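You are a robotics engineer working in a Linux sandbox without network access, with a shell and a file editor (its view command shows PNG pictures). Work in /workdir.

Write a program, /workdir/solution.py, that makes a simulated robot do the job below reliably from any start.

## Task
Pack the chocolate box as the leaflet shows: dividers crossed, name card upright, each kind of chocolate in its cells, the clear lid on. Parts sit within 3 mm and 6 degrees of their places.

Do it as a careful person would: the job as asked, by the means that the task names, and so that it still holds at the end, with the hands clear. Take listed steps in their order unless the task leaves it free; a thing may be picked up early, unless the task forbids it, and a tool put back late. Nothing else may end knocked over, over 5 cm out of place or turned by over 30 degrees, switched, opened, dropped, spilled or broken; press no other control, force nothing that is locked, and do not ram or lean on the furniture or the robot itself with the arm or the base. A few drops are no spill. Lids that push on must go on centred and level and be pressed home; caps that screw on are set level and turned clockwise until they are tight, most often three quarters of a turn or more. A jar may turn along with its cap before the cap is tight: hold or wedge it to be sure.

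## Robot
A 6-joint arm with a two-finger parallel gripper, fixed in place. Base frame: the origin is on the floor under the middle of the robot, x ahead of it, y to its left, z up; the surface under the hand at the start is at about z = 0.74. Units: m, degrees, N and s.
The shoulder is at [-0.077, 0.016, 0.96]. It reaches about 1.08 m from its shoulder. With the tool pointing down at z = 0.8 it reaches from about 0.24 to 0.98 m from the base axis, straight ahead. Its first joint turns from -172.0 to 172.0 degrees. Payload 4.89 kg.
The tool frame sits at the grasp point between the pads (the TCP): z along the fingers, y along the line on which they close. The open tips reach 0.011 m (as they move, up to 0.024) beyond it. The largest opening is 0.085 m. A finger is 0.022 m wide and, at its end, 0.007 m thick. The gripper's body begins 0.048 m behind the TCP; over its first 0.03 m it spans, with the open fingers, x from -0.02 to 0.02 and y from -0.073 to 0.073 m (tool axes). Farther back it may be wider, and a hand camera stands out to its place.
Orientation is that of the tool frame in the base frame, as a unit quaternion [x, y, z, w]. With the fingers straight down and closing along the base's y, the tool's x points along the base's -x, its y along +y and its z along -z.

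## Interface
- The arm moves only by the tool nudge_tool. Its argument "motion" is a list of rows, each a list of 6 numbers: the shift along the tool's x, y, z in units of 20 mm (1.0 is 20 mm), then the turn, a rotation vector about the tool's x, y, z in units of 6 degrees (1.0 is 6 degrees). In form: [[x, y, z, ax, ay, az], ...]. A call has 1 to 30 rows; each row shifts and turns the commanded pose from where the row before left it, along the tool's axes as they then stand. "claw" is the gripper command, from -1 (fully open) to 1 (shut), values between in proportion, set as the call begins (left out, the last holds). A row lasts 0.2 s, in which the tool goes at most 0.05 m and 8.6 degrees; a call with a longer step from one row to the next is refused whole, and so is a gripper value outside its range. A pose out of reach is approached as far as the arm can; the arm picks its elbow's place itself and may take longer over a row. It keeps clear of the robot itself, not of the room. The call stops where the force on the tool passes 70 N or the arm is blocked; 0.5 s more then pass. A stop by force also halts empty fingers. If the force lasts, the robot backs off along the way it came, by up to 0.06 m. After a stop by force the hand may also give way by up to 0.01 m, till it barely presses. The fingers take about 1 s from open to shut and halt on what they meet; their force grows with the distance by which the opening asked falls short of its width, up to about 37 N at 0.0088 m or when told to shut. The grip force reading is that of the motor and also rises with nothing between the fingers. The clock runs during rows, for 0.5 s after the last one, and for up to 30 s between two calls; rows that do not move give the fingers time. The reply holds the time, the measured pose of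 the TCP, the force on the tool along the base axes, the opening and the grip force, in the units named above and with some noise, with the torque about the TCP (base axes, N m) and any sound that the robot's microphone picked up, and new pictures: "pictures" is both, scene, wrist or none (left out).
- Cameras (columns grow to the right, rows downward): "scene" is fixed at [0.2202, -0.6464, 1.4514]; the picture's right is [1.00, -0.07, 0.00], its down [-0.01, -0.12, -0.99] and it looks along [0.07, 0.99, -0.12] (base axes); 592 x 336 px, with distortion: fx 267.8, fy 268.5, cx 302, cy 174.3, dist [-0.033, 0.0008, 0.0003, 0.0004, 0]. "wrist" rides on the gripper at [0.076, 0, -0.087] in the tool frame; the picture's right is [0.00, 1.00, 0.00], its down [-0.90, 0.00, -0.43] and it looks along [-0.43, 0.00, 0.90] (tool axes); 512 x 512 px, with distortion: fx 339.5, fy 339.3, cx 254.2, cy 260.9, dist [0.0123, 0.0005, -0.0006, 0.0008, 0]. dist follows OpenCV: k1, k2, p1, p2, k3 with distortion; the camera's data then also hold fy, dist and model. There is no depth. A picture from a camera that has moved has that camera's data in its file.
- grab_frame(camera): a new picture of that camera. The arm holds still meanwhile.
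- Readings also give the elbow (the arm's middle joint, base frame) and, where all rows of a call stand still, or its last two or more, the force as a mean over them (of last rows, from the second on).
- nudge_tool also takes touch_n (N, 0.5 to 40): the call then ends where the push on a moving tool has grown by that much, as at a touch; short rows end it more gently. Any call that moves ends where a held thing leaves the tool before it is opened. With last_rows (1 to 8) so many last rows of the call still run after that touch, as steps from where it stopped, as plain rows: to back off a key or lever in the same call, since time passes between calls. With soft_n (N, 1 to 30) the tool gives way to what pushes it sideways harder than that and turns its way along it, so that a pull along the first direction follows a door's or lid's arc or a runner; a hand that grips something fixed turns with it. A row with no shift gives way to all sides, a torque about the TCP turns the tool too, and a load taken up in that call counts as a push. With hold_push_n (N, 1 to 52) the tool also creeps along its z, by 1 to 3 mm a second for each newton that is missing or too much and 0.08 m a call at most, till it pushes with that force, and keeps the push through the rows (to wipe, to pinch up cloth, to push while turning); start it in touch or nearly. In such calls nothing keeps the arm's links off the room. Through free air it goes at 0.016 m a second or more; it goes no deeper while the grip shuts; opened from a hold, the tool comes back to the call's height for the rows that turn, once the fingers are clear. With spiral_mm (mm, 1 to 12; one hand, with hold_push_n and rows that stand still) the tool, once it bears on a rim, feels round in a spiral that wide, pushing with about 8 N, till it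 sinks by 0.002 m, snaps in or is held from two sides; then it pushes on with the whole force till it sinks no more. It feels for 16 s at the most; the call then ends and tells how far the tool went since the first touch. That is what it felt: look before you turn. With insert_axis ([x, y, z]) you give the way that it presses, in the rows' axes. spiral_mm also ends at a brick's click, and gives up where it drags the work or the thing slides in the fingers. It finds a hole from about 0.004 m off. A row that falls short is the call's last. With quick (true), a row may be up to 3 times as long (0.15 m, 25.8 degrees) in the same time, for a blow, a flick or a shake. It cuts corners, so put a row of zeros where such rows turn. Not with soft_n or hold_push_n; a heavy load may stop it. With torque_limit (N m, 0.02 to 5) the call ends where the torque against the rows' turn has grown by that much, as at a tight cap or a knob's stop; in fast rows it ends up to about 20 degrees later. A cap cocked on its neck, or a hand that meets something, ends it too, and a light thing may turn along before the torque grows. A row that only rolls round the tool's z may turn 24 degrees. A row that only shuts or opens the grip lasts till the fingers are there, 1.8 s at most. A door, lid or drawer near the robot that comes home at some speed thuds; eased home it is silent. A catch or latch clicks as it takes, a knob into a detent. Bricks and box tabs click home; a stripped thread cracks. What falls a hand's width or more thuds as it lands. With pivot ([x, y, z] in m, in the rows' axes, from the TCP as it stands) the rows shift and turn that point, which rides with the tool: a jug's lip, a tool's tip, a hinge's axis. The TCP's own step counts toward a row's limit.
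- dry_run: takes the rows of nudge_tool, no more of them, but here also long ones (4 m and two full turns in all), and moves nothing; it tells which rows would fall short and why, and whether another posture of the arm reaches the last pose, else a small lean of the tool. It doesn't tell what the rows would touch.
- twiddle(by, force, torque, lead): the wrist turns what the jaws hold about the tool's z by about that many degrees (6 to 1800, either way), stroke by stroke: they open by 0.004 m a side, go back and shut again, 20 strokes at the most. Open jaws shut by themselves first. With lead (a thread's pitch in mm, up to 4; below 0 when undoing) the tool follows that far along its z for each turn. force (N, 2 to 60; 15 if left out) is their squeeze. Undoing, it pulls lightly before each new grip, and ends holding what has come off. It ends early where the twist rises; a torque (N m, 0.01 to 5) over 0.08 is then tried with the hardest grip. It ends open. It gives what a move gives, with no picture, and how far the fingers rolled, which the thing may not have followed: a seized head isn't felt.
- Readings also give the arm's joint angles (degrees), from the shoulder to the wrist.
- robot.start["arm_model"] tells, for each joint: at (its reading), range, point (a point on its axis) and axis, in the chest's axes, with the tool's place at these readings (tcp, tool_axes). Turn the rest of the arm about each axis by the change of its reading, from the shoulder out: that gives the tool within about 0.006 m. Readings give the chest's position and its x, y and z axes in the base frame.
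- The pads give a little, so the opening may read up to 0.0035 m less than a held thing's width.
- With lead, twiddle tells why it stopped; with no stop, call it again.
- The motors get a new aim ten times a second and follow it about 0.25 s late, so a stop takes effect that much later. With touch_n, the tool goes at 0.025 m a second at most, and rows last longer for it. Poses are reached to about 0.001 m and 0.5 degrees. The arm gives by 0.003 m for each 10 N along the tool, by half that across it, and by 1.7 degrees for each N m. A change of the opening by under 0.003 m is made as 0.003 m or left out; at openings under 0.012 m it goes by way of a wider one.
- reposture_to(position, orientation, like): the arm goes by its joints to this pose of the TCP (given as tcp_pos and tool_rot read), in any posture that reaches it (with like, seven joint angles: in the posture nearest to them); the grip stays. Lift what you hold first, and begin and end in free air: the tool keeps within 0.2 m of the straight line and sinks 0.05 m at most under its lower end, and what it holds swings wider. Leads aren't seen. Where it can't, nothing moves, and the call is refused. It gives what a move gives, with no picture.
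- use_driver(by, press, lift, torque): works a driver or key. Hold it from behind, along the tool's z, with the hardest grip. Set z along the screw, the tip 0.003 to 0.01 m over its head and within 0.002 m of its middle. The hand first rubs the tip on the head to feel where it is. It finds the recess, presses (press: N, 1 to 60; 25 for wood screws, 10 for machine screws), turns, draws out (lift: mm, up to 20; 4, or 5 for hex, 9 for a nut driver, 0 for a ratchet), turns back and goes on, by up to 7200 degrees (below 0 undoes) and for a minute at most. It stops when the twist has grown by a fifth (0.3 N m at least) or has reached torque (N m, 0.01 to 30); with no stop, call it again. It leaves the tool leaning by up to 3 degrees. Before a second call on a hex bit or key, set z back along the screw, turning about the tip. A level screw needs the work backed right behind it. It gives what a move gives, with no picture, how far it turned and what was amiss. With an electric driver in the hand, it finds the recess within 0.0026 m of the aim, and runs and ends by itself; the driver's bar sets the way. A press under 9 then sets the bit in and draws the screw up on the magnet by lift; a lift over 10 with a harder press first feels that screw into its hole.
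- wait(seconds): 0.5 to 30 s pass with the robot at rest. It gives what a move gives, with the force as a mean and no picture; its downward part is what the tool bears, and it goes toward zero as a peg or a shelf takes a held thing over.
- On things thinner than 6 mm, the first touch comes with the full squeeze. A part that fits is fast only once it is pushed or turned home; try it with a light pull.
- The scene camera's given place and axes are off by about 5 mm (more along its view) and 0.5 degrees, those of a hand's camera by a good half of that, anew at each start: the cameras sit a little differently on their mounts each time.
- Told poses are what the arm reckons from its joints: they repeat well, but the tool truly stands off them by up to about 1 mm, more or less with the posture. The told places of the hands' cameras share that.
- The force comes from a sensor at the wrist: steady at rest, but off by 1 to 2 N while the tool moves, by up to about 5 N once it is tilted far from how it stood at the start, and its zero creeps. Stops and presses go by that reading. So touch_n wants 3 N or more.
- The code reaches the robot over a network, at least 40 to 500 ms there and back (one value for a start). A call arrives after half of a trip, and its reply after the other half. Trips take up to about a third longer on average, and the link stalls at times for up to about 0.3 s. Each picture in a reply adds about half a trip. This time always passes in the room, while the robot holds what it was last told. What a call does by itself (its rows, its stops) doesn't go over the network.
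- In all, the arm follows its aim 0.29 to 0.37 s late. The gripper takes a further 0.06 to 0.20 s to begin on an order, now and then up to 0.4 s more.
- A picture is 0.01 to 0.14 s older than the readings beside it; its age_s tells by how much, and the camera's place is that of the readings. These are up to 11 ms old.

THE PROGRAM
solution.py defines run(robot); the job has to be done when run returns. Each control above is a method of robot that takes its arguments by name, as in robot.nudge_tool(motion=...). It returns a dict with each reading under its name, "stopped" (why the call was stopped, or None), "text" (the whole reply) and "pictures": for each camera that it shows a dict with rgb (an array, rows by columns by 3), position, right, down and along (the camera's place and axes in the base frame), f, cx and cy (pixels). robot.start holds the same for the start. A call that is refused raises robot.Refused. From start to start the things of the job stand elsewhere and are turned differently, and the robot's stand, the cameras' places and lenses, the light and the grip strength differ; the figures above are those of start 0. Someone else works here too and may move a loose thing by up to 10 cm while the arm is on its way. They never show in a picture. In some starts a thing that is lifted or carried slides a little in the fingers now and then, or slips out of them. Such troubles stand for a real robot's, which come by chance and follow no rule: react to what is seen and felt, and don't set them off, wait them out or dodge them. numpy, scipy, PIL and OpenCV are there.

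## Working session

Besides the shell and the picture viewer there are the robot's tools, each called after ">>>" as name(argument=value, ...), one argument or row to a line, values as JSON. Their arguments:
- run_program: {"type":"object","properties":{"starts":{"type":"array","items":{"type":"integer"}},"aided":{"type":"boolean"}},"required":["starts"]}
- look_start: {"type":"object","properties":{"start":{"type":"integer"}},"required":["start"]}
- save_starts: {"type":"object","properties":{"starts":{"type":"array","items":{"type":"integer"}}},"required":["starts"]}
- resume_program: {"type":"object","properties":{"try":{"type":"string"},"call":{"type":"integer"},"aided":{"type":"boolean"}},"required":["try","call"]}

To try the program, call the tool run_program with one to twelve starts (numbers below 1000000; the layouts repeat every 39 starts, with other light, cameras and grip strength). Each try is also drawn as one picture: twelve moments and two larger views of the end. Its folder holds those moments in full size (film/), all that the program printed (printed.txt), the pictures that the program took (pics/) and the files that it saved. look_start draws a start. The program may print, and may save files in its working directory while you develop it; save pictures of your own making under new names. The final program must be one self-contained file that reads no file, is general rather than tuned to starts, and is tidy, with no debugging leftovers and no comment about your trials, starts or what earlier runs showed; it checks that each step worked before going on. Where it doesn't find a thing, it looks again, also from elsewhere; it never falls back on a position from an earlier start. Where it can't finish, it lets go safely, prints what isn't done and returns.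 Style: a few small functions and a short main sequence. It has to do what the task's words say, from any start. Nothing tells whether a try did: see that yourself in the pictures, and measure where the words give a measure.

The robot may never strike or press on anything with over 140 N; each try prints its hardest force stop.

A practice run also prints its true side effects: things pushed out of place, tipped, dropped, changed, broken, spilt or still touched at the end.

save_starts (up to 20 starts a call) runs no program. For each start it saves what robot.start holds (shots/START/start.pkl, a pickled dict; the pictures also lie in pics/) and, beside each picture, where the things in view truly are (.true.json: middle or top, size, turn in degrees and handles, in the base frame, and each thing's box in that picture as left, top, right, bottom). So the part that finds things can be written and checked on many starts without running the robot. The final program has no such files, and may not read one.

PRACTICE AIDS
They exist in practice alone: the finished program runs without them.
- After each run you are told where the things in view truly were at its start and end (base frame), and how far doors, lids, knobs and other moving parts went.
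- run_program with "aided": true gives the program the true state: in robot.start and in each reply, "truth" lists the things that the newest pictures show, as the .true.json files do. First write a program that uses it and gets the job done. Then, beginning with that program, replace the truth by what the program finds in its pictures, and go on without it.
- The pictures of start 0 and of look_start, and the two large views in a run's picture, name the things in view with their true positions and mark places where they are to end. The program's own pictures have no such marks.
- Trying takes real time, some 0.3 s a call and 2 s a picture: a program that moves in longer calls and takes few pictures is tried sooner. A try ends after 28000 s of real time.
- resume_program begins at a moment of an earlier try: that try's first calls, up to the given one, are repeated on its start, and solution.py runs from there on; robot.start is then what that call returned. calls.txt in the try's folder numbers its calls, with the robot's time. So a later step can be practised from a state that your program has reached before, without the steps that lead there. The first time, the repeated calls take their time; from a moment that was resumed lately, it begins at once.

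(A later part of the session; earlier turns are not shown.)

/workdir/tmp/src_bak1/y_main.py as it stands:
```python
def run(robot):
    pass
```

```bash
cd /workdir && ls && wc -l src/*.py && cat src/f_pack.py
```

```text
build.py
cal1.py
cb.py
ch.py
col.py
cov.py
crop.py
dv.py
e1.py
e2.py
e3.py
e4.py
ed.py
gain.py
geo.py
ic.py
lg.sh
lib0.py
m1.py
mm.py
mont.py
pics
runs
sh.sh
shapefit.py
shots
solution.py
src
start0
sv.py
t1.py
t10.py
t11.py
t12.py
t13.py
t14.py
t15.py
t16.py
t17.py
t18.py
t19.py
t2.py
t20.py
t21.py
t22.py
t23.py
t24.py
t25.py
t26.py
t27.py
t28.py
t29.py
t3.py
t4.py
t5.py
t6.py
t7.py
t8.py
t9.py
tmp
tt.py
vis.py
  567 src/a_core.py
  126 src/b_find.py
  148 src/c_parts.py
  118 src/d_sweets.py
  130 src/e_scene.py
  187 src/f_pack.py
   91 src/g_lid.py
  188 src/h_fallen.py
   39 src/y_main.py
   46 src/zdev.py
 1640 total
# ---------------------------------------------------------------- chocolates: moving them

def inspect(hand, scene, spot):
    """Look at a chocolate from two sides; returns its pose."""
    hand.grip(0.085)
    place, kind = spot.place, spot.kind
    scene.visited.append(place)
    for distance in (0.33, 0.15) if spot.score < 0.6 else (0.15,):
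        views = [hand.look_at(place, distance, bearing(place) + turn * DEG, 30 * DEG) for turn in (30, -30)]
        scene.note(views, place, 0.16, 0.05)
        near = [each.place for each in scene.loose if each.kind is kind and norm(each.place - place) < 0.02]
        if not near:
            raise Trouble(f"no {kind.name} is where one seemed to be")
        place = near[0]
    frame, match = lie_of(views, kind, place)
    if match < 0.45:
        raise Trouble(f"it is unclear how the {kind.name} lies")
    return frame


def plan_direct(scene, cell, frame):
    """The best grip that takes an upright chocolate straight to its cell: (tool, hold), merit."""
    kind, options = cell.kind, []
    for lean in np.array([0, -8, 8, -16, 16, -24, 24]) * DEG:
        hold = holding(kind.straight - 0.007, 0, lean)
        tool, merit = scene.easiest(kind.spun(frame), hold, kind.size + 0.007)
        ease = scene.easiest(kind.spun(raised(scene.box.pose @ cell.place, 0.005)), hold, kind.size + 0.004)[1]
        options.append(((tool, hold), merit + min(ease, 1) - 12 * abs(lean)))
    return best_of(options)


def plan_regrip(scene, kind, frame, place):
    """The best grip for setting a chocolate down at a place, upright if that can be: (tool, hold, last tool), merit."""
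    options = []
    for lean in np.arange(-180, 180, 8) * DEG:
        hold = holding(kind.straight / 2, 0, lean)
        tool, merit = scene.easiest(kind.spun(frame), hold, kind.size + 0.007)
        for tilt, cost in ((0, 0), (12, 1), (-12, 1), (24, 2.5), (-24, 2.5), (90, 9), (-90, 9)) if tool is not None else ():
            lying = pose(turn=(0, tilt * DEG, 0))
            ends = [level(*place[:2], TABLE - lowest(kind, lying), turn * DEG) @ lying for turn in range(0, 360, 30)]
            end, ease = scene.easiest(ends, hold, kind.size + 0.007)
            if end is not None:
                options.append(((tool, hold, end), merit + ease - cost + 3 * abs(tool[2, 2]) + 3 * abs(end[2, 2])))
    if not options:
        raise Trouble(f"the {kind.name} is out of reach")
    return best_of(options)


def pick_chocolate(hand, scene, kind, frame, tool, hold):
    """Take a chocolate, after a last look from just above it; returns its pose in the tool's frame."""
    scene.tried.append(tool)
    hand.grip(kind.size + 0.007)
    hand.travel(within_reach(raised(tool, 0.035)))
    shift, match = fit([hand.look()], kind.shape, kind.edge, lambda n, _: pose((*n, 0)) @ frame, (0.003, 0.003), (8, 4, 3))
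    if match < 0.35 or norm(shift) > 0.005:
        raise Trouble(f"the {kind.name} has moved")
    tool = pose((*shift, 0)) @ tool
    hand.move(raised(tool, 0.022), step=0.006)
    if hand.lower(tool) > 0.006:
        raise Trouble(f"the fingers met something beside the {kind.name}")
    if hand.state["stopped"]:
        hand.rise(0.001)
    hand.take(kind.name, kind.size - 0.005, kind.size + 0.005)
    hold = pose((inv(hand.pose) @ tool)[:3, 3] * (1, 0, 1)) @ hold
    scene.loose = [each for each in scene.loose if norm((each.place - put(frame, MIDDLE[:3, 3]))[:2]) > 0.018]
    hand.rise(0.03)
    return hold


def move_aside(hand, scene, kind, frame):
    """Set a chocolate down on a free patch of table, upright if one grip can do that; returns its spot."""
    place = scene.clear_patch(hand, frame[:3, 3])
    (tool, hold, end), _ = plan_regrip(scene, kind, frame, place)
    hand.set_down(end @ hold @ inv(pick_chocolate(hand, scene, kind, frame, tool, hold)))
    scene.loose.append(Spot(kind, np.r_[place[:2], TABLE + 0.017], 1))
    return scene.loose[-1]


def fetch(hand, scene, cell):
    """Take a chocolate for a cell, upright; returns its pose in the tool's frame."""
    kind = cell.kind
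    if scene.likeliest(kind)[1] < 0.62:
        scene.survey(hand)
    spot = scene.likeliest(kind)[0]
    if spot is None:
        raise Trouble(f"no {kind.name} is to be seen")
    for _ in range(4):
        frame = inspect(hand, scene, spot)
        grip, merit = plan_direct(scene, cell, frame) if tilt_of(frame) < DEG else (None, -np.inf)
        if merit > -4:
            return pick_chocolate(hand, scene, kind, frame, *grip)
        spot = move_aside(hand, scene, kind, frame)
    raise Trouble(f"the {kind.name} will not stand upright")


def set_in_cell(hand, scene, cell, hold):
    """Lower a held chocolate until the fingertips are just above the dividers, and open them a little."""
    box, kind = scene.box, cell.kind
    end = scene.easiest(kind.spun(raised(box.pose @ cell.place, 0.005)), hold, kind.size + 0.004)[0]
    if end is None:
        raise Trouble("the box is out of reach")
    way = inv(box.pose) @ raised(end, TABLE + 0.0237 - put(end, hand_points(kind.size))[:, 2].min())
    hover(hand, box, raised(way, 0.035))
    hand.move(raised(box.pose @ way, 0.025), step=0.01)
    if hand.lower(box.pose @ way) > 0.005:
        raise Trouble(f"the {kind.name} does not go into its cell")
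    hand.let_go(0.005)
    cell.filled = True


def in_cell(view, box, cell):
    """Whether a picture shows the right chocolate upright in the middle of a cell."""
    colour, top = cell.kind.top
    shift, match = fit([view], [top], colour, lambda n, _: box.pose @ cell.place @ level(*n, 0), (0.006, 0.006), (8, 4, 3))
    dbg('CELL', cell.kind.name, r3(cell.place[:2, 3]), r3(shift), round(match, 2))
    return match > 0.55 and norm(shift) < 0.0024


def find_stray(view, scene):
    """The kind and the place of a chocolate that lies in the box but not in a filled cell, or None."""
    finds = []
    for kind in KINDS:
        chart = Chart([view], kind.boxed, raised(scene.box.pose, 0.024)[:3, 3], 0.11, 0.001)
        local = put(inv(scene.box.pose), chart.points)[..., :2]
        chart.share *= (np.abs(local - (0, -0.009)) < (0.084, 0.059)).all(-1)
        for cell in [each for each in scene.cells if each.filled]:
            chart.share *= norm(local - cell.place[:2, 3], axis=-1) > (0.018 if cell.kind is kind else 0.014)
        _, most, _, at = cv2.minMaxLoc(chart.around(0, 0.012))
        finds.append(((kind, chart.points[at[::-1]]), most))
    stray, share = best_of(finds)
    dbg('STRAY', stray[0].name, round(share, 2), r3(put(inv(scene.box.pose), stray[1])))
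    return stray if share > 0.35 else None


def middle_of(views, colour, place):
    """The point near a place round which the pictures together show most of a colour."""
    peaks = []
    for height in np.arange(0.016, 0.048, 0.002):
        charts = [Chart([view], colour, np.r_[place[:2], TABLE + height], 0.045, 0.0015) for view in views]
        near = ramp(norm((charts[0].points - place)[..., :2], axis=-1), 0.03, 0.014)
        _, most, _, at = cv2.minMaxLoc(near * sum(chart.around(0, radius) for chart in charts for radius in (0.012, 0.016)))
        peaks.append((charts[0].points[at[::-1]], most))
    return best_of(peaks)[0]


def lift_out(hand, scene, kind, place):
    """Take a stray chocolate by what shows of it above the dividers, and set it on the table."""
    patch = scene.clear_patch(hand, place)
    views = [hand.look_at(place, 0.17, bearing(place) + turn * DEG, 20 * DEG) for turn in (-90, 0, 90)]
    middle = middle_of(views, kind.boxed, place)
    frames = [level(*middle, turn * DEG) for turn in range(0, 360, 15)]
    tool, _ = scene.easiest(frames, holding(max(-0.006, TABLE + 0.022 - middle[2]), 0, 0), 0.037)
    if tool is None:
        raise Trouble("the box is out of reach")
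    scene.tried.append(tool)
    hand.grip(0.037)
    hand.travel(raised(tool, 0.03))
    hand.lower(tool, step=0.002)
    hand.take(kind.name, 0.012, 0.036)
    hand.rise(0.03)
    hand.set_down(pose((*(patch - tool[:3, 3])[:2], 0)) @ raised(tool, TABLE + 0.015 - middle[2]), 0.012)
    scene.loose.append(Spot(kind, np.r_[patch[:2], TABLE + 0.017], 0.7))


def review(hand, scene):
    """Check every filled cell, with a second and a third look if need be; returns a picture of the box."""
    box = scene.box
    hand.grip(0.085)
    view = seek(hand, box)
    for cell in [each for each in scene.cells if each.filled and not in_cell(view, box, each)]:
        place = put(box.pose @ cell.place, (0, 0, 0.02))
        cell.filled = any(in_cell(hand.look_at(place, 0.2, bearing(place) + turn * DEG, 8 * DEG), box, cell) for turn in (0, 60))
    return view


def pack_chocolates(hand, scene):
    """Fill the cells from the back to the front, taking out whatever lies amiss."""
    for _ in range(2 * len(scene.cells)):
        stray = find_stray(review(hand, scene), scene)
        empty = [cell for cell in scene.cells if not cell.filled]
        if stray:
            lift_out(hand, scene, *stray)
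        elif empty:
            set_in_cell(hand, scene, empty[0], fetch(hand, scene, empty[0]))
        else:
            return
    raise Trouble("the chocolates do not stay in their cells")
```

```bash
cd /workdir && cat src/a_core.py && cat src/y_main.py
```

```text
"""Pack the chocolate box in the leaflet's order: dividers, name card, chocolates, lid.

Lengths are in metres and angles in radians; poses are 4 x 4 matrices in the base frame.
The box's frame has x along its length and y toward the name card.
"""
from itertools import product

import cv2
import numpy as np
from numpy.linalg import inv, norm
from scipy.optimize import least_squares
from scipy.spatial import Delaunay
from scipy.spatial.transform import Rotation

MM, DEG = 0.001, np.pi / 180
TABLE = 0.74
STILL = [0.0] * 6
AXIS = np.array([0.06, 0.0, 0.96])
ARM, SIDESTEP, LINK, WRIST = 0.817, 0.134, 0.1, 0.242
MOST_STRETCH, MOST_ROLL = 0.985, 160 * DEG
CARRY = TABLE + 0.115


class Trouble(Exception):
    """A step did not work."""


class Slip(Trouble):
    """What the fingers held has left them."""


# ---------------------------------------------------------------- geometry

def pose(place=(0, 0, 0), turn=(0, 0, 0)):
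    matrix = np.eye(4)
    matrix[:3, :3] = cv2.Rodrigues(np.array(turn, float))[0]
    matrix[:3, 3] = place
    return matrix


def level(x, y, z, yaw=0.0):
    return pose((x, y, z), (0, 0, yaw))


def tool_pose(place, heading, lean=0.0):
    """Fingers down, the camera looking toward `heading`; a positive lean tips it back, and lifts it."""
    return pose(place, (0, 0, heading)) @ pose(turn=(0, np.pi + lean, 0))


def put(frame, points):
    return np.asarray(points) @ frame[:3, :3].T + frame[:3, 3]


def raised(frame, height):
    return pose((0, 0, height)) @ frame


def wrap(angle, period=2 * np.pi):
    return (angle + period / 2) % period - period / 2


def yaw_of(frame):
    return np.arctan2(frame[1, 0], frame[0, 0])


def heading_of(tool):
    return np.arctan2(-tool[0, 1], tool[1, 1])


def tilt_of(frame):
    return np.arccos(np.clip(frame[2, 2], -1, 1))


def rotation_between(first, second):
    return Rotation.from_matrix(first[:3, :3].T @ second[:3, :3]).as_rotvec()


def block(*levels):
    """Corners of a convex solid from its (half length, half width, height) levels in mm."""
    return np.array([(i * a, j * b, z) for a, b, z in levels for i in (-1, 1) for j in (-1, 1)]) * MM


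def turned(*levels):
    """Corners of a round solid from its (radius, height) levels in mm."""
    angles = np.arange(20) * np.pi / 10
    return np.array([(r * np.cos(t), r * np.sin(t), z) for r, z in levels for t in angles]) * MM


# ---------------------------------------------------------------- colours

def ramp(value, low, high):
    return np.clip((value - low) / (high - low), 0, 1)


def tones(colour):
    """Redness, yellowness and lightness, all zero on the grey table."""
    red, green, blue = np.moveaxis(np.log(np.maximum(colour, 0) + 0.04), -1, 0)
    return red - green, green - blue, red


def crimson(red, yellow, light):
    return ramp(red - yellow, 0.2, 0.9)


def maroon(red, yellow, light):
    return np.maximum(crimson(red, yellow, light), 0.8 * ramp(red, 0.12, 0.3) * ramp(light, 0, -0.4))


def scarlet(red, yellow, light):
    return crimson(red, yellow, light) * ramp(red + light, 0.6, 1.2)


def berry(red, yellow, light):
    return ramp(red - yellow, 0.2, 0.45)


def gold(red, yellow, light):
    return ramp(yellow - 1.3 * red, 0.02, 0.2) * ramp(yellow, 0.15, 0.3)


def warm(red, yellow, light):
    return ramp(yellow, 0.1, 0.28)


def ivory(red, yellow, light):
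    return np.clip(light + 2.5 * np.minimum(yellow, 0.2) - 4 * np.maximum(red - 0.08, 0), -0.8, 1)


def cream(red, yellow, light):
    return ramp(yellow, 0.05, 0.14) * ramp(red, 0.34, 0.2) * ramp(light - red, -0.45, -0.1)


def paper(red, yellow, light):
    return ramp(light, 0.15, 0.45) * ramp(np.hypot(red, yellow), 0.25, 0.15)


def pale(red, yellow, light):
    return ramp(light - red, -0.8, -0.25) * ramp(yellow, 0.36, 0.22) * ramp(red, 0.4, 0.25)


def plain(red, yellow, light):
    return ramp(np.hypot(red, yellow), 0.22, 0.13) * ramp(light, -1.1, -0.8)


def bare(red, yellow, light):
    return ramp(np.hypot(red, yellow), 0.18, 0.1) * ramp(np.abs(light + 0.1), 0.4, 0.2)


def rosy(red, yellow, light):
    return ramp(red - yellow, 0.15, 0.4) * ramp(light - red, -0.9, -0.5)


def brown(red, yellow, light):
    return ramp(red + yellow, 0.17, 0.4) * ramp(yellow, 0.0, 0.09) * ramp(red, 0.08, 0.18)


def black(red, yellow, light):
    return ramp(light - red, -0.35, -0.75) * ramp(yellow, 0.32, 0.2)


def sooty(red, yellow, light):
    return ramp(red - yellow, 0.5, 0.3) * ramp(light, -0.2, -0.45) * ramp(yellow, 0.25, 0.15)


def tawny(red, yellow, light):
    return ramp(yellow, 0.08, 0.2) * ramp(red, 0.24, 0.34) * ramp(yellow - red, 0.1, 0) * ramp(light, -0.8, -0.5)


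def sombre(red, yellow, light):
    return np.minimum(red, 0.3) + np.clip(np.minimum(red, 0.3) - light, -0.1, 2) - 1.5 * ramp(red, 0.35, 0.8)


# ---------------------------------------------------------------- the hand

def finger_reach(width):
    return 0.0104 + np.sqrt(0.0572 ** 2 - (width / 2 - 0.0049) ** 2) - 0.043


def hand_shape(width):
    """Convex pieces of the gripper in the tool frame."""
    inner, tip = width / 2 / MM, finger_reach(width) / MM
    finger = [(11, inner, inner + 7, tip), (11, inner, inner + 13, tip - 28), (11, inner, inner + 25, tip - 36)]
    links = [(14, inner, inner + 26, tip - 36), (20, 20, max(inner + 32, 64), -52), (20, 20, max(inner + 32, 64), -78)]
    pieces = [np.array([(i * x, side * y, z) for x, *span, z in piece for y in span for i in (-1, 1)]) * MM
              for piece in (finger, links) for side in (-1, 1)]
    return pieces + [block((20, 38, -55), (38, 45, -80), (38, 45, -150))]


def hand_points(width):
    """Points on the gripper, its camera and the wrist."""
    camera = put(pose((0.076, 0, -0.095)), block((14, 25, -14), (14, 25, 14)))
    points = [piece * (part, 1, 1) for piece in hand_shape(width) for part in (1, 0.5, 0)]
    across = [np.linspace(piece[i], piece[i + 2], 4)[1:3] for piece in hand_shape(width)[:2] for i in (0, 1)]
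    return np.vstack(points + across + [camera, block((60, 60, -200), (60, 60, -290))])


def holding(height, turn, lean, width=0.02):
    """A thing's pose in the tool's frame when the fingertips are this high up its axis."""
    return inv(tool_pose((0, 0, height), turn, lean) @ pose((0, 0, -finger_reach(width))))


class Hand:
    """Moves the tool, and keeps track of the commanded pose on which the rows build."""

    def __init__(self, robot):
        self.robot = robot
        self.state = robot.start
        self.aim = self.pose
        self.heading = self.joint_heading()
        self.mount = np.eye(4)
        self.held, self.origin, self.trail = 0.0, None, []

    @property
    def pose(self):
        return pose(self.state["tcp_pos"], Rotation.from_quat(self.state["tool_rot"]).as_rotvec())

    @property
    def width(self):
        return self.state["width"]

    def joint_heading(self):
        joints = self.state["joint angles"]
        rough = (joints[0] - joints[-1]) * DEG
        return rough + wrap(heading_of(self.aim) - rough)

    def path(self, goals, step):
        """Poses from the commanded one through the goals, a row apart, within the last joint's range."""
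        poses, heading = [self.aim], self.heading
        for goal in goals:
            start, middle = poses[-1], arm_bearing(goal)
            swing = middle + wrap(heading_of(goal) - middle) - heading
            tip = rotation_between(start, level(0, 0, 0, -swing) @ goal)
            shift = goal[:3, 3] - start[:3, 3]
            count = int(max(norm(shift) / step, (abs(swing) + norm(tip)) / (8 * DEG))) + 1
            for part in np.arange(1, count + 1) / count:
                poses.append(level(0, 0, 0, swing * part) @ start @ pose(turn=tip * part))
                poses[-1][:3, 3] = start[:3, 3] + shift * part
            heading += swing
        return poses

    def send(self, poses, **options):
        rows = [[*map(float, (inv(a) @ b)[:3, 3] / 0.02), *map(float, rotation_between(a, b) / (6 * DEG))]
                for a, b in zip(poses, poses[1:])]
        self.state = self.robot.nudge_tool(motion=rows, **options)
        self.follow(poses)
        if self.held:
            self.trail.append(self.aim[:3, 3])
        return self.state["stopped"]

    def move(self, *goals, step=0.035, **options):
        """Go through the goals; returns why the tool stopped early, or None."""
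        poses = self.path(goals, step)
        for first in range(0, len(poses) - 1, 30):
            stopped = self.send(poses[first:first + 31], **options)
            self.check_hold()
            if stopped:
                return stopped
        return None

    def swivel(self, goal):
        """Turn the tool on the spot by the shortest way, carrying on after a stop."""
        for _ in range(2):
            turn = rotation_between(self.aim, goal)
            if not self.send([self.aim @ pose(turn=turn * part) for part in np.linspace(0, 1, 17)]):
                return

    def travel(self, goal):
        """Up, across and down."""
        height = max(CARRY, self.aim[2, 3], goal[2, 3])
        over = [within_reach(raised(end, height - end[2, 3])) for end in (self.aim, goal)]
        near = norm(goal[:2, 3] - self.aim[:2, 3]) < 0.02 and norm(rotation_between(self.aim, goal)) < 10 * DEG
        stopped = self.move(*([] if near else over), goal)
        if stopped:
            raise Trouble(stopped)

    def follow(self, poses):
        """Bring the record of the commanded pose into line with a call's outcome."""
        now, self.aim = self.pose, poses[-1].copy()
        if self.state["stopped"]:
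            steps = [a + (b - a) * part for a, b in zip(poses, poses[1:]) for part in np.linspace(0, 1, 60)]
            near = min(steps, key=lambda p: norm(p[:3, 3] - now[:3, 3]) + 0.05 * norm(p[:3, :3] - now[:3, :3]))
            self.aim = pose(near[:3, 3], Rotation.from_matrix(near[:3, :3]).as_rotvec())
        miss, twist = now[:3, 3] - self.aim[:3, 3], rotation_between(self.aim, now)
        if norm(self.state["contact_force"]) < 4 or self.state["stopped"]:
            self.aim = self.aim @ pose(turn=twist * (1 if norm(twist) > 1.2 * DEG else 0.04))
            self.aim[:3, 3] += miss * (1 if norm(miss) > 2.5 * MM else 0.15)
        self.heading = self.joint_heading()

    def grip(self, width):
        self.held = 0.0
        if width < 0.085 or self.width < 0.083:
            self.robot.nudge_tool(motion=[STILL] * 3, claw=float(np.clip(1 - width / 0.0425, -1, 1)))
            self.state = self.robot.nudge_tool(motion=[STILL] * 2)

    def take(self, name, least, most):
        """Shut the fingers on a thing whose width lies between these."""
        self.grip(0)
        if not least < self.width < most:
            self.grip(self.width + 0.008)
            raise Trouble(f"the {name} is not between the fingers")
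        self.held, self.origin, self.trail = self.width, self.aim, [self.aim[:3, 3]]

    def check_hold(self):
        if self.held and (self.width < self.held / 2 or "left the tool" in (self.state["stopped"] or "")):
            self.held = 0.0
            raise Slip("it slipped out of the fingers")

    def let_go(self, opening=0.009):
        self.grip(self.width + opening)
        self.rise(0.035)

    def rise(self, height):
        self.move(within_reach(raised(self.aim, height)), step=0.009)

    def lower(self, goal, force=4, step=0.003):
        """Go down to a pose or to a touch; returns how high above the pose the tool is."""
        self.move(goal, step=step, touch_n=force)
        return self.pose[2, 3] - goal[2, 3]

    def set_down(self, goal, doubt=0.005):
        """Carry what is held to about this pose, feel for the surface under it and let go."""
        self.travel(within_reach(raised(goal, doubt + 0.015)))
        self.lower(raised(goal, -doubt), step=0.002)
        if not self.state["stopped"]:
            raise Trouble("there is nothing to set it down on")
        self.let_go()

    def press(self, force):
        self.state = self.robot.nudge_tool(motion=[STILL] * 8, hold_push_n=force)
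        self.aim = self.pose

    def look_at(self, place, distance, heading=None, slant=20 * DEG):
        """A picture with a place this far below the camera and `slant` ahead of it, leaning if it is far."""
        heading = bearing(place) if heading is None else heading
        back = pose((distance * np.tan(slant) - 0.076, 0, 0.087 - distance))
        options = [tool_pose(place, heading, lean * DEG) @ back for lean in (0, -8, 8, -16, 16, -24)]
        self.travel(within_reach(next(filter(reachable, options), min(options, key=stretch))))
        return self.look()

    def look(self):
        self.state = self.robot.nudge_tool(motion=[STILL] * 2, pictures="wrist")
        self.check_hold()
        return View(self.state["pictures"]["wrist"], self.mount, self.pose, self.width)


def bearing(place):
    """The direction of a place from the first joint's axis."""
    return np.arctan2(place[1] - AXIS[1], place[0] - AXIS[0])


def arm_bearing(tool):
    """The first joint's angle at this pose of the tool."""
    wrist = put(tool, (0, 0, -WRIST))
    return bearing(wrist) - np.arcsin(min(SIDESTEP / norm((wrist - AXIS)[:2]), 1))


def wrist_axes(tool):
    """The directions of the fourth and the fifth joint's axes at this pose."""
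    across = level(0, 0, 0, arm_bearing(tool))[:3, 1]
    link = np.cross(tool[:3, 2], across)
    return across, link / norm(link)


def stretch(tool):
    """How much of the arm's length this pose takes."""
    across, link = wrist_axes(tool)
    return norm(put(tool, (0, 0, -WRIST)) - LINK * link - SIDESTEP * across - AXIS) / ARM


def roll_of(tool):
    """How far the last joint is from its middle at this pose."""
    return np.arccos(np.clip(-tool[:3, 0] @ wrist_axes(tool)[1], -1, 1))


def reachable(tool):
    clear_of_base = norm((put(tool, (0, 0, -WRIST)) - AXIS)[:2]) > 0.3
    return clear_of_base and stretch(tool) < MOST_STRETCH and roll_of(tool) < MOST_ROLL


def within_reach(tool):
    """The pose, drawn toward the robot as far as needed."""
    while stretch(tool) > MOST_STRETCH:
        tool = pose(level(0, 0, 0, bearing(tool[:3, 3]))[:3, 0] * -0.005) @ tool
    return tool


# ---------------------------------------------------------------- pictures

class View:
    """A white-balanced picture with its camera, and with the gripper masked out."""

    def __init__(self, picture, mount=np.eye(4), tool=None, width=0.085):
        rgb = picture["rgb"].astype(np.float32)
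        bright = rgb.max(2)
        grey = (bright > 60) & (bright < 240) & (bright - rgb.min(2) < 0.22 * bright)
        self.colour = rgb / (np.median(rgb[grey], 0) if grey.mean() > 0.01 else 128)
        self.tones = tones(cv2.GaussianBlur(self.colour, (0, 0), 0.7))
        self.lens = np.array([[picture["f"], 0, picture["cx"]], [0, picture["fy"], picture["cy"]], [0, 0, 1]])
        self.dist = np.array(picture["dist"], float)
        axes = np.array([picture["right"], picture["down"], picture["along"]]).T
        self.told = pose(picture["position"], Rotation.from_matrix(axes).as_rotvec())
        self.mount, self.tool, self.width = mount, tool, width
        self.hidden = np.zeros(bright.shape, bool)
        if tool is not None:
            self.hidden = self.covered(hand_shape(width), tool, 6)

    @property
    def camera(self):
        return self.told @ self.mount

    def pixels(self, points):
        local = put(inv(self.camera), points)
        depth = np.maximum(local[..., 2], 0.01)
        x, y = local[..., 0] / depth, local[..., 1] / depth
        k1, k2, p1, p2 = self.dist[:4]
        r = np.minimum(x * x + y * y, 3)
        gain = 1 + k1 * r + k2 * r * r
        bent = [x * gain + 2 * p1 * x * y + p2 * (r + 2 * x * x), y * gain + 2 * p2 * x * y + p1 * (r + 2 * y * y)]
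        return np.stack(bent, -1) * self.lens[[0, 1], [0, 1]] + self.lens[:2, 2]

    def rays(self, pixels):
        flat = cv2.undistortPoints(np.array(pixels, float).reshape(-1, 1, 2), self.lens, self.dist)[:, 0]
        return np.c_[flat, np.ones(len(flat))] @ self.camera[:3, :3].T

    def on_plane(self, pixels, height):
        eye, rays = self.camera[:3, 3], self.rays(pixels)
        return eye + rays * ((height - eye[2]) / np.minimum(rays[:, 2:], -0.01))

    def sample(self, pixels):
        at = np.float32(pixels)
        return cv2.remap(self.colour, at[..., 0], at[..., 1], cv2.INTER_CUBIC, borderMode=cv2.BORDER_REPLICATE)

    def covered(self, shape, frame, margin=0):
        mask = np.zeros(self.colour.shape[:2], np.uint8)
        for piece in shape:
            cv2.fillConvexPoly(mask, cv2.convexHull(np.int32(self.pixels(put(frame, piece)).round())), 1)
        return cv2.dilate(mask, disc(margin)) > 0

    def shows(self, pixels, border=5):
        rows, columns = self.hidden.shape
        inside = np.clip(pixels, border, [columns - 1 - border, rows - 1 - border])
        return (inside == pixels).all(-1) & ~self.hidden[np.int32(inside[..., 1]), np.int32(inside[..., 0])]


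class Chart:
    """How much of a colour the pictures show on a level plane, seen from straight above."""

    def __init__(self, views, colour, middle, span, cell=0.003):
        steps = np.arange(-span, span, cell)
        self.cell, self.points = cell, middle + np.stack(np.meshgrid(steps, steps, [0]), -1)[:, :, 0]
        total, count = 0, 0
        for view in views:
            pixels = np.float32(view.pixels(self.points))
            rays = self.points - view.camera[:3, 3]
            weight = view.shows(pixels) * (rays[..., 2] / norm(rays, axis=2)) ** 10
            total = total + weight * cv2.remap(colour(*view.tones), pixels[..., 0], pixels[..., 1], cv2.INTER_LINEAR)
            count = count + weight
        self.share = np.float32(np.where(count > 0, total / np.maximum(count, 1e-12), 0.3))

    def around(self, inner, outer):
        """For each place: the colour's share in a ring round it."""
        ring = disc(round(outer / self.cell))
        hole = round(inner / self.cell)
        ring = ring - np.pad(disc(hole), len(ring) // 2 - hole) * (hole > 0)
        return cv2.filter2D(self.share, -1, np.float32(ring / ring.sum()))

    def contrast(self, shape, yaw, margin):
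        """For each place: the colour's share in the shape's footprint, less that in a margin round it."""
        half = int((max(norm(piece[:, :2], axis=1).max() for piece in shape) + margin) / self.cell) + 2
        inside = np.zeros((2 * half + 1,) * 2, np.uint8)
        for piece in shape:
            corners = (put(level(0, 0, 0, yaw), piece)[:, :2] / self.cell + half) * 16
            cv2.fillConvexPoly(inside, cv2.convexHull(np.int32(corners)), 1, shift=4)
        around = cv2.dilate(inside, disc(round(margin / self.cell))) - inside
        return cv2.filter2D(self.share, -1, np.float32(inside / inside.sum() - around / around.sum()))

    def best(self, shape, yaws, weight=1):
        """The level pose in which the shape stands out most, and by how much."""
        peaks = [(*cv2.minMaxLoc(self.contrast(shape, yaw, 0.012) * weight)[1::2], yaw) for yaw in yaws]
        score, at, yaw = max(peaks)
        return level(*self.points[at[::-1]][:2], TABLE, yaw), score


def disc(radius):
    return cv2.getStructuringElement(cv2.MORPH_ELLIPSE, (2 * radius + 1,) * 2)


def silhouette(view, shape, frame, spacing=3, screens=()):
    """Points of a shape on its outline where no screen hides it, and the outward normals there in the picture."""
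    hulls = []
    for piece in [*shape, *screens]:
        pixels = view.pixels(put(frame, piece))
        order = cv2.convexHull(np.float32(pixels), returnPoints=False)[:, 0]
        along = np.roll(pixels[order], -1, 0) - pixels[order]
        length = norm(along, axis=1) + 1e-9
        hulls.append((piece[order], pixels[order], along[:, ::-1] * (1, -1) / length[:, None], length))
    found = []
    for number, (corners, _, normals, length) in enumerate(hulls[:len(shape)]):
        ends = np.cumsum(np.minimum(length, 900))
        stations = np.arange(spacing / 2, ends[-1], spacing)
        side = np.searchsorted(ends, stations)
        back = (ends[side] - stations) / np.minimum(length, 900)[side]
        points = corners[side] * back[:, None] + np.roll(corners, -1, 0)[side] * (1 - back[:, None])
        pixels = view.pixels(put(frame, points))
        keep = view.shows(pixels)
        for _, others, outward, _ in hulls[:number] + hulls[number + 1:]:
            keep &= (((pixels + 0.4 * normals[side])[:, None] - others) * outward).sum(2).max(1) > 0
        found.append(np.c_[points, normals[side]][keep])
    found = np.vstack(found)
    return found[:, :3], found[:, 3:]


def edges_near(view, pixels, normals, colour, reach):
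    """Where the colour ends along each normal, to a fraction of a pixel, and whether it does."""
    steps = np.arange(-reach - 3, reach + 3.1, 0.5)
    profile = view.sample(pixels[:, None] + steps[:, None] * normals[:, None])
    score = colour(*tones(profile))
    drop = (score[:, :-6] + score[:, 1:-5] - score[:, 5:-1] - score[:, 6:])[:, 3:-3] / 2
    best = (drop - 0.1 * np.abs(steps[6:-6]) / reach).argmax(1) + 6
    window = profile[np.arange(len(pixels))[:, None], best[:, None] + np.arange(-5, 6)]
    inner, outer = window[:, :2].mean(1, keepdims=True), window[:, -2:].mean(1, keepdims=True)
    share = ((window - outer) * (inner - outer)).sum(2) / (((inner - outer) ** 2).sum(2) + 1e-6)
    found = pixels + normals * (steps[best] + (np.clip(share, -0.1, 1.1).sum(1) - 5.5) / 2)[:, None]
    return found, (drop.max(1) > 0.2) & view.shows(found)


def fit(views, shape, colour, place, spread, reaches=(12, 6, 3, 3), screens=()):
    """Fit a shape's outline to the pictures.

    place(numbers, view) gives the shape's pose; the numbers start at zero and may stray by about
    `spread`. Returns the numbers and the share of the outline that lies on an edge.
    """
    numbers, spread = np.zeros(len(spread)), np.array(spread)
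    for reach in reaches:
        marks, expected, scale = [], 0, max(0.5, reach / 5)
        for view in views:
            frame = place(numbers * spread, view)
            points, normals = silhouette(view, shape, frame, screens=screens)
            expected += len(points)
            if len(points):
                found, good = edges_near(view, view.pixels(put(frame, points)), normals, colour, reach)
                marks.append((view, points[good], normals[good], found[good]))

        def misses(trial):
            return np.concatenate([((view.pixels(put(place(trial * spread, view), points)) - found) * normals).sum(1)
                                   for view, points, normals, found in marks])

        def costs(trial):
            miss = misses(trial) / scale
            return np.r_[scale * np.sign(miss) * np.sqrt(np.log1p(miss ** 2)), 0.5 * trial]

        if expected < 12:
            return numbers * spread, 0.0
        numbers = least_squares(costs, numbers, max_nfev=12).x
    slack = 3.0 if np.allclose(views[0].mount, np.eye(4)) else 1.3
    return numbers * spread, (np.abs(misses(numbers)) < slack).sum() / expected


def best_of(fits):
    return max(fits, key=lambda each: each[1])


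def fit_level(views, shape, colour, guess, stray=0.01, **options):
    """The pose of a thing that stands on a level surface, and how well it fits, allowing for an error in height."""
    spread = (stray, stray, 0.0003, 10 * stray)
    (x, y, _, yaw), match = fit(views, shape, colour, lambda n, _: guess @ level(*n), spread, **options)
    return guess @ level(x, y, 0, yaw), match
# ---------------------------------------------------------------- the job

def free_hand(hand):
    """Put back what the fingers still hold, and rise clear."""
    try:
        if hand.held:
            hand.rise(0.03)
            hand.travel(within_reach(raised(hand.origin, 0.03)))
            hand.lower(hand.origin)
            hand.let_go()
    except Trouble:
        pass
    hand.move(within_reach(raised(hand.aim, max(CARRY - hand.aim[2, 3], 0))), step=0.01)


def persist(hand, tries, step, *things):
    """Do a step, taking it up afresh when it goes wrong."""
    for _ in range(tries):
        try:
            return step(hand, *things)
        except (Trouble, hand.robot.Refused) as trouble:
            print(f"Trying again: {trouble}")
            free_hand(hand)
    raise Trouble("too many tries failed")


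def run(robot):
    hand = Hand(robot)
    scene = Scene(hand.pose[:3, 3])
    steps = [("finding the box", 5, calibrate, scene.box), ("finding the parts", 5, scene.survey)]
    steps += [(part.name, 8, fit_part, scene, part) for part in scene.parts]
    steps += [("chocolates", 30, pack_chocolates, scene), ("lid", 8, close_box, scene)]
    try:
        while steps:
            persist(hand, *steps[0][1:])
            steps.pop(0)
        print("The box is packed.")
    except Trouble:
        print("Not done:", ", ".join(step[0] for step in steps))
```

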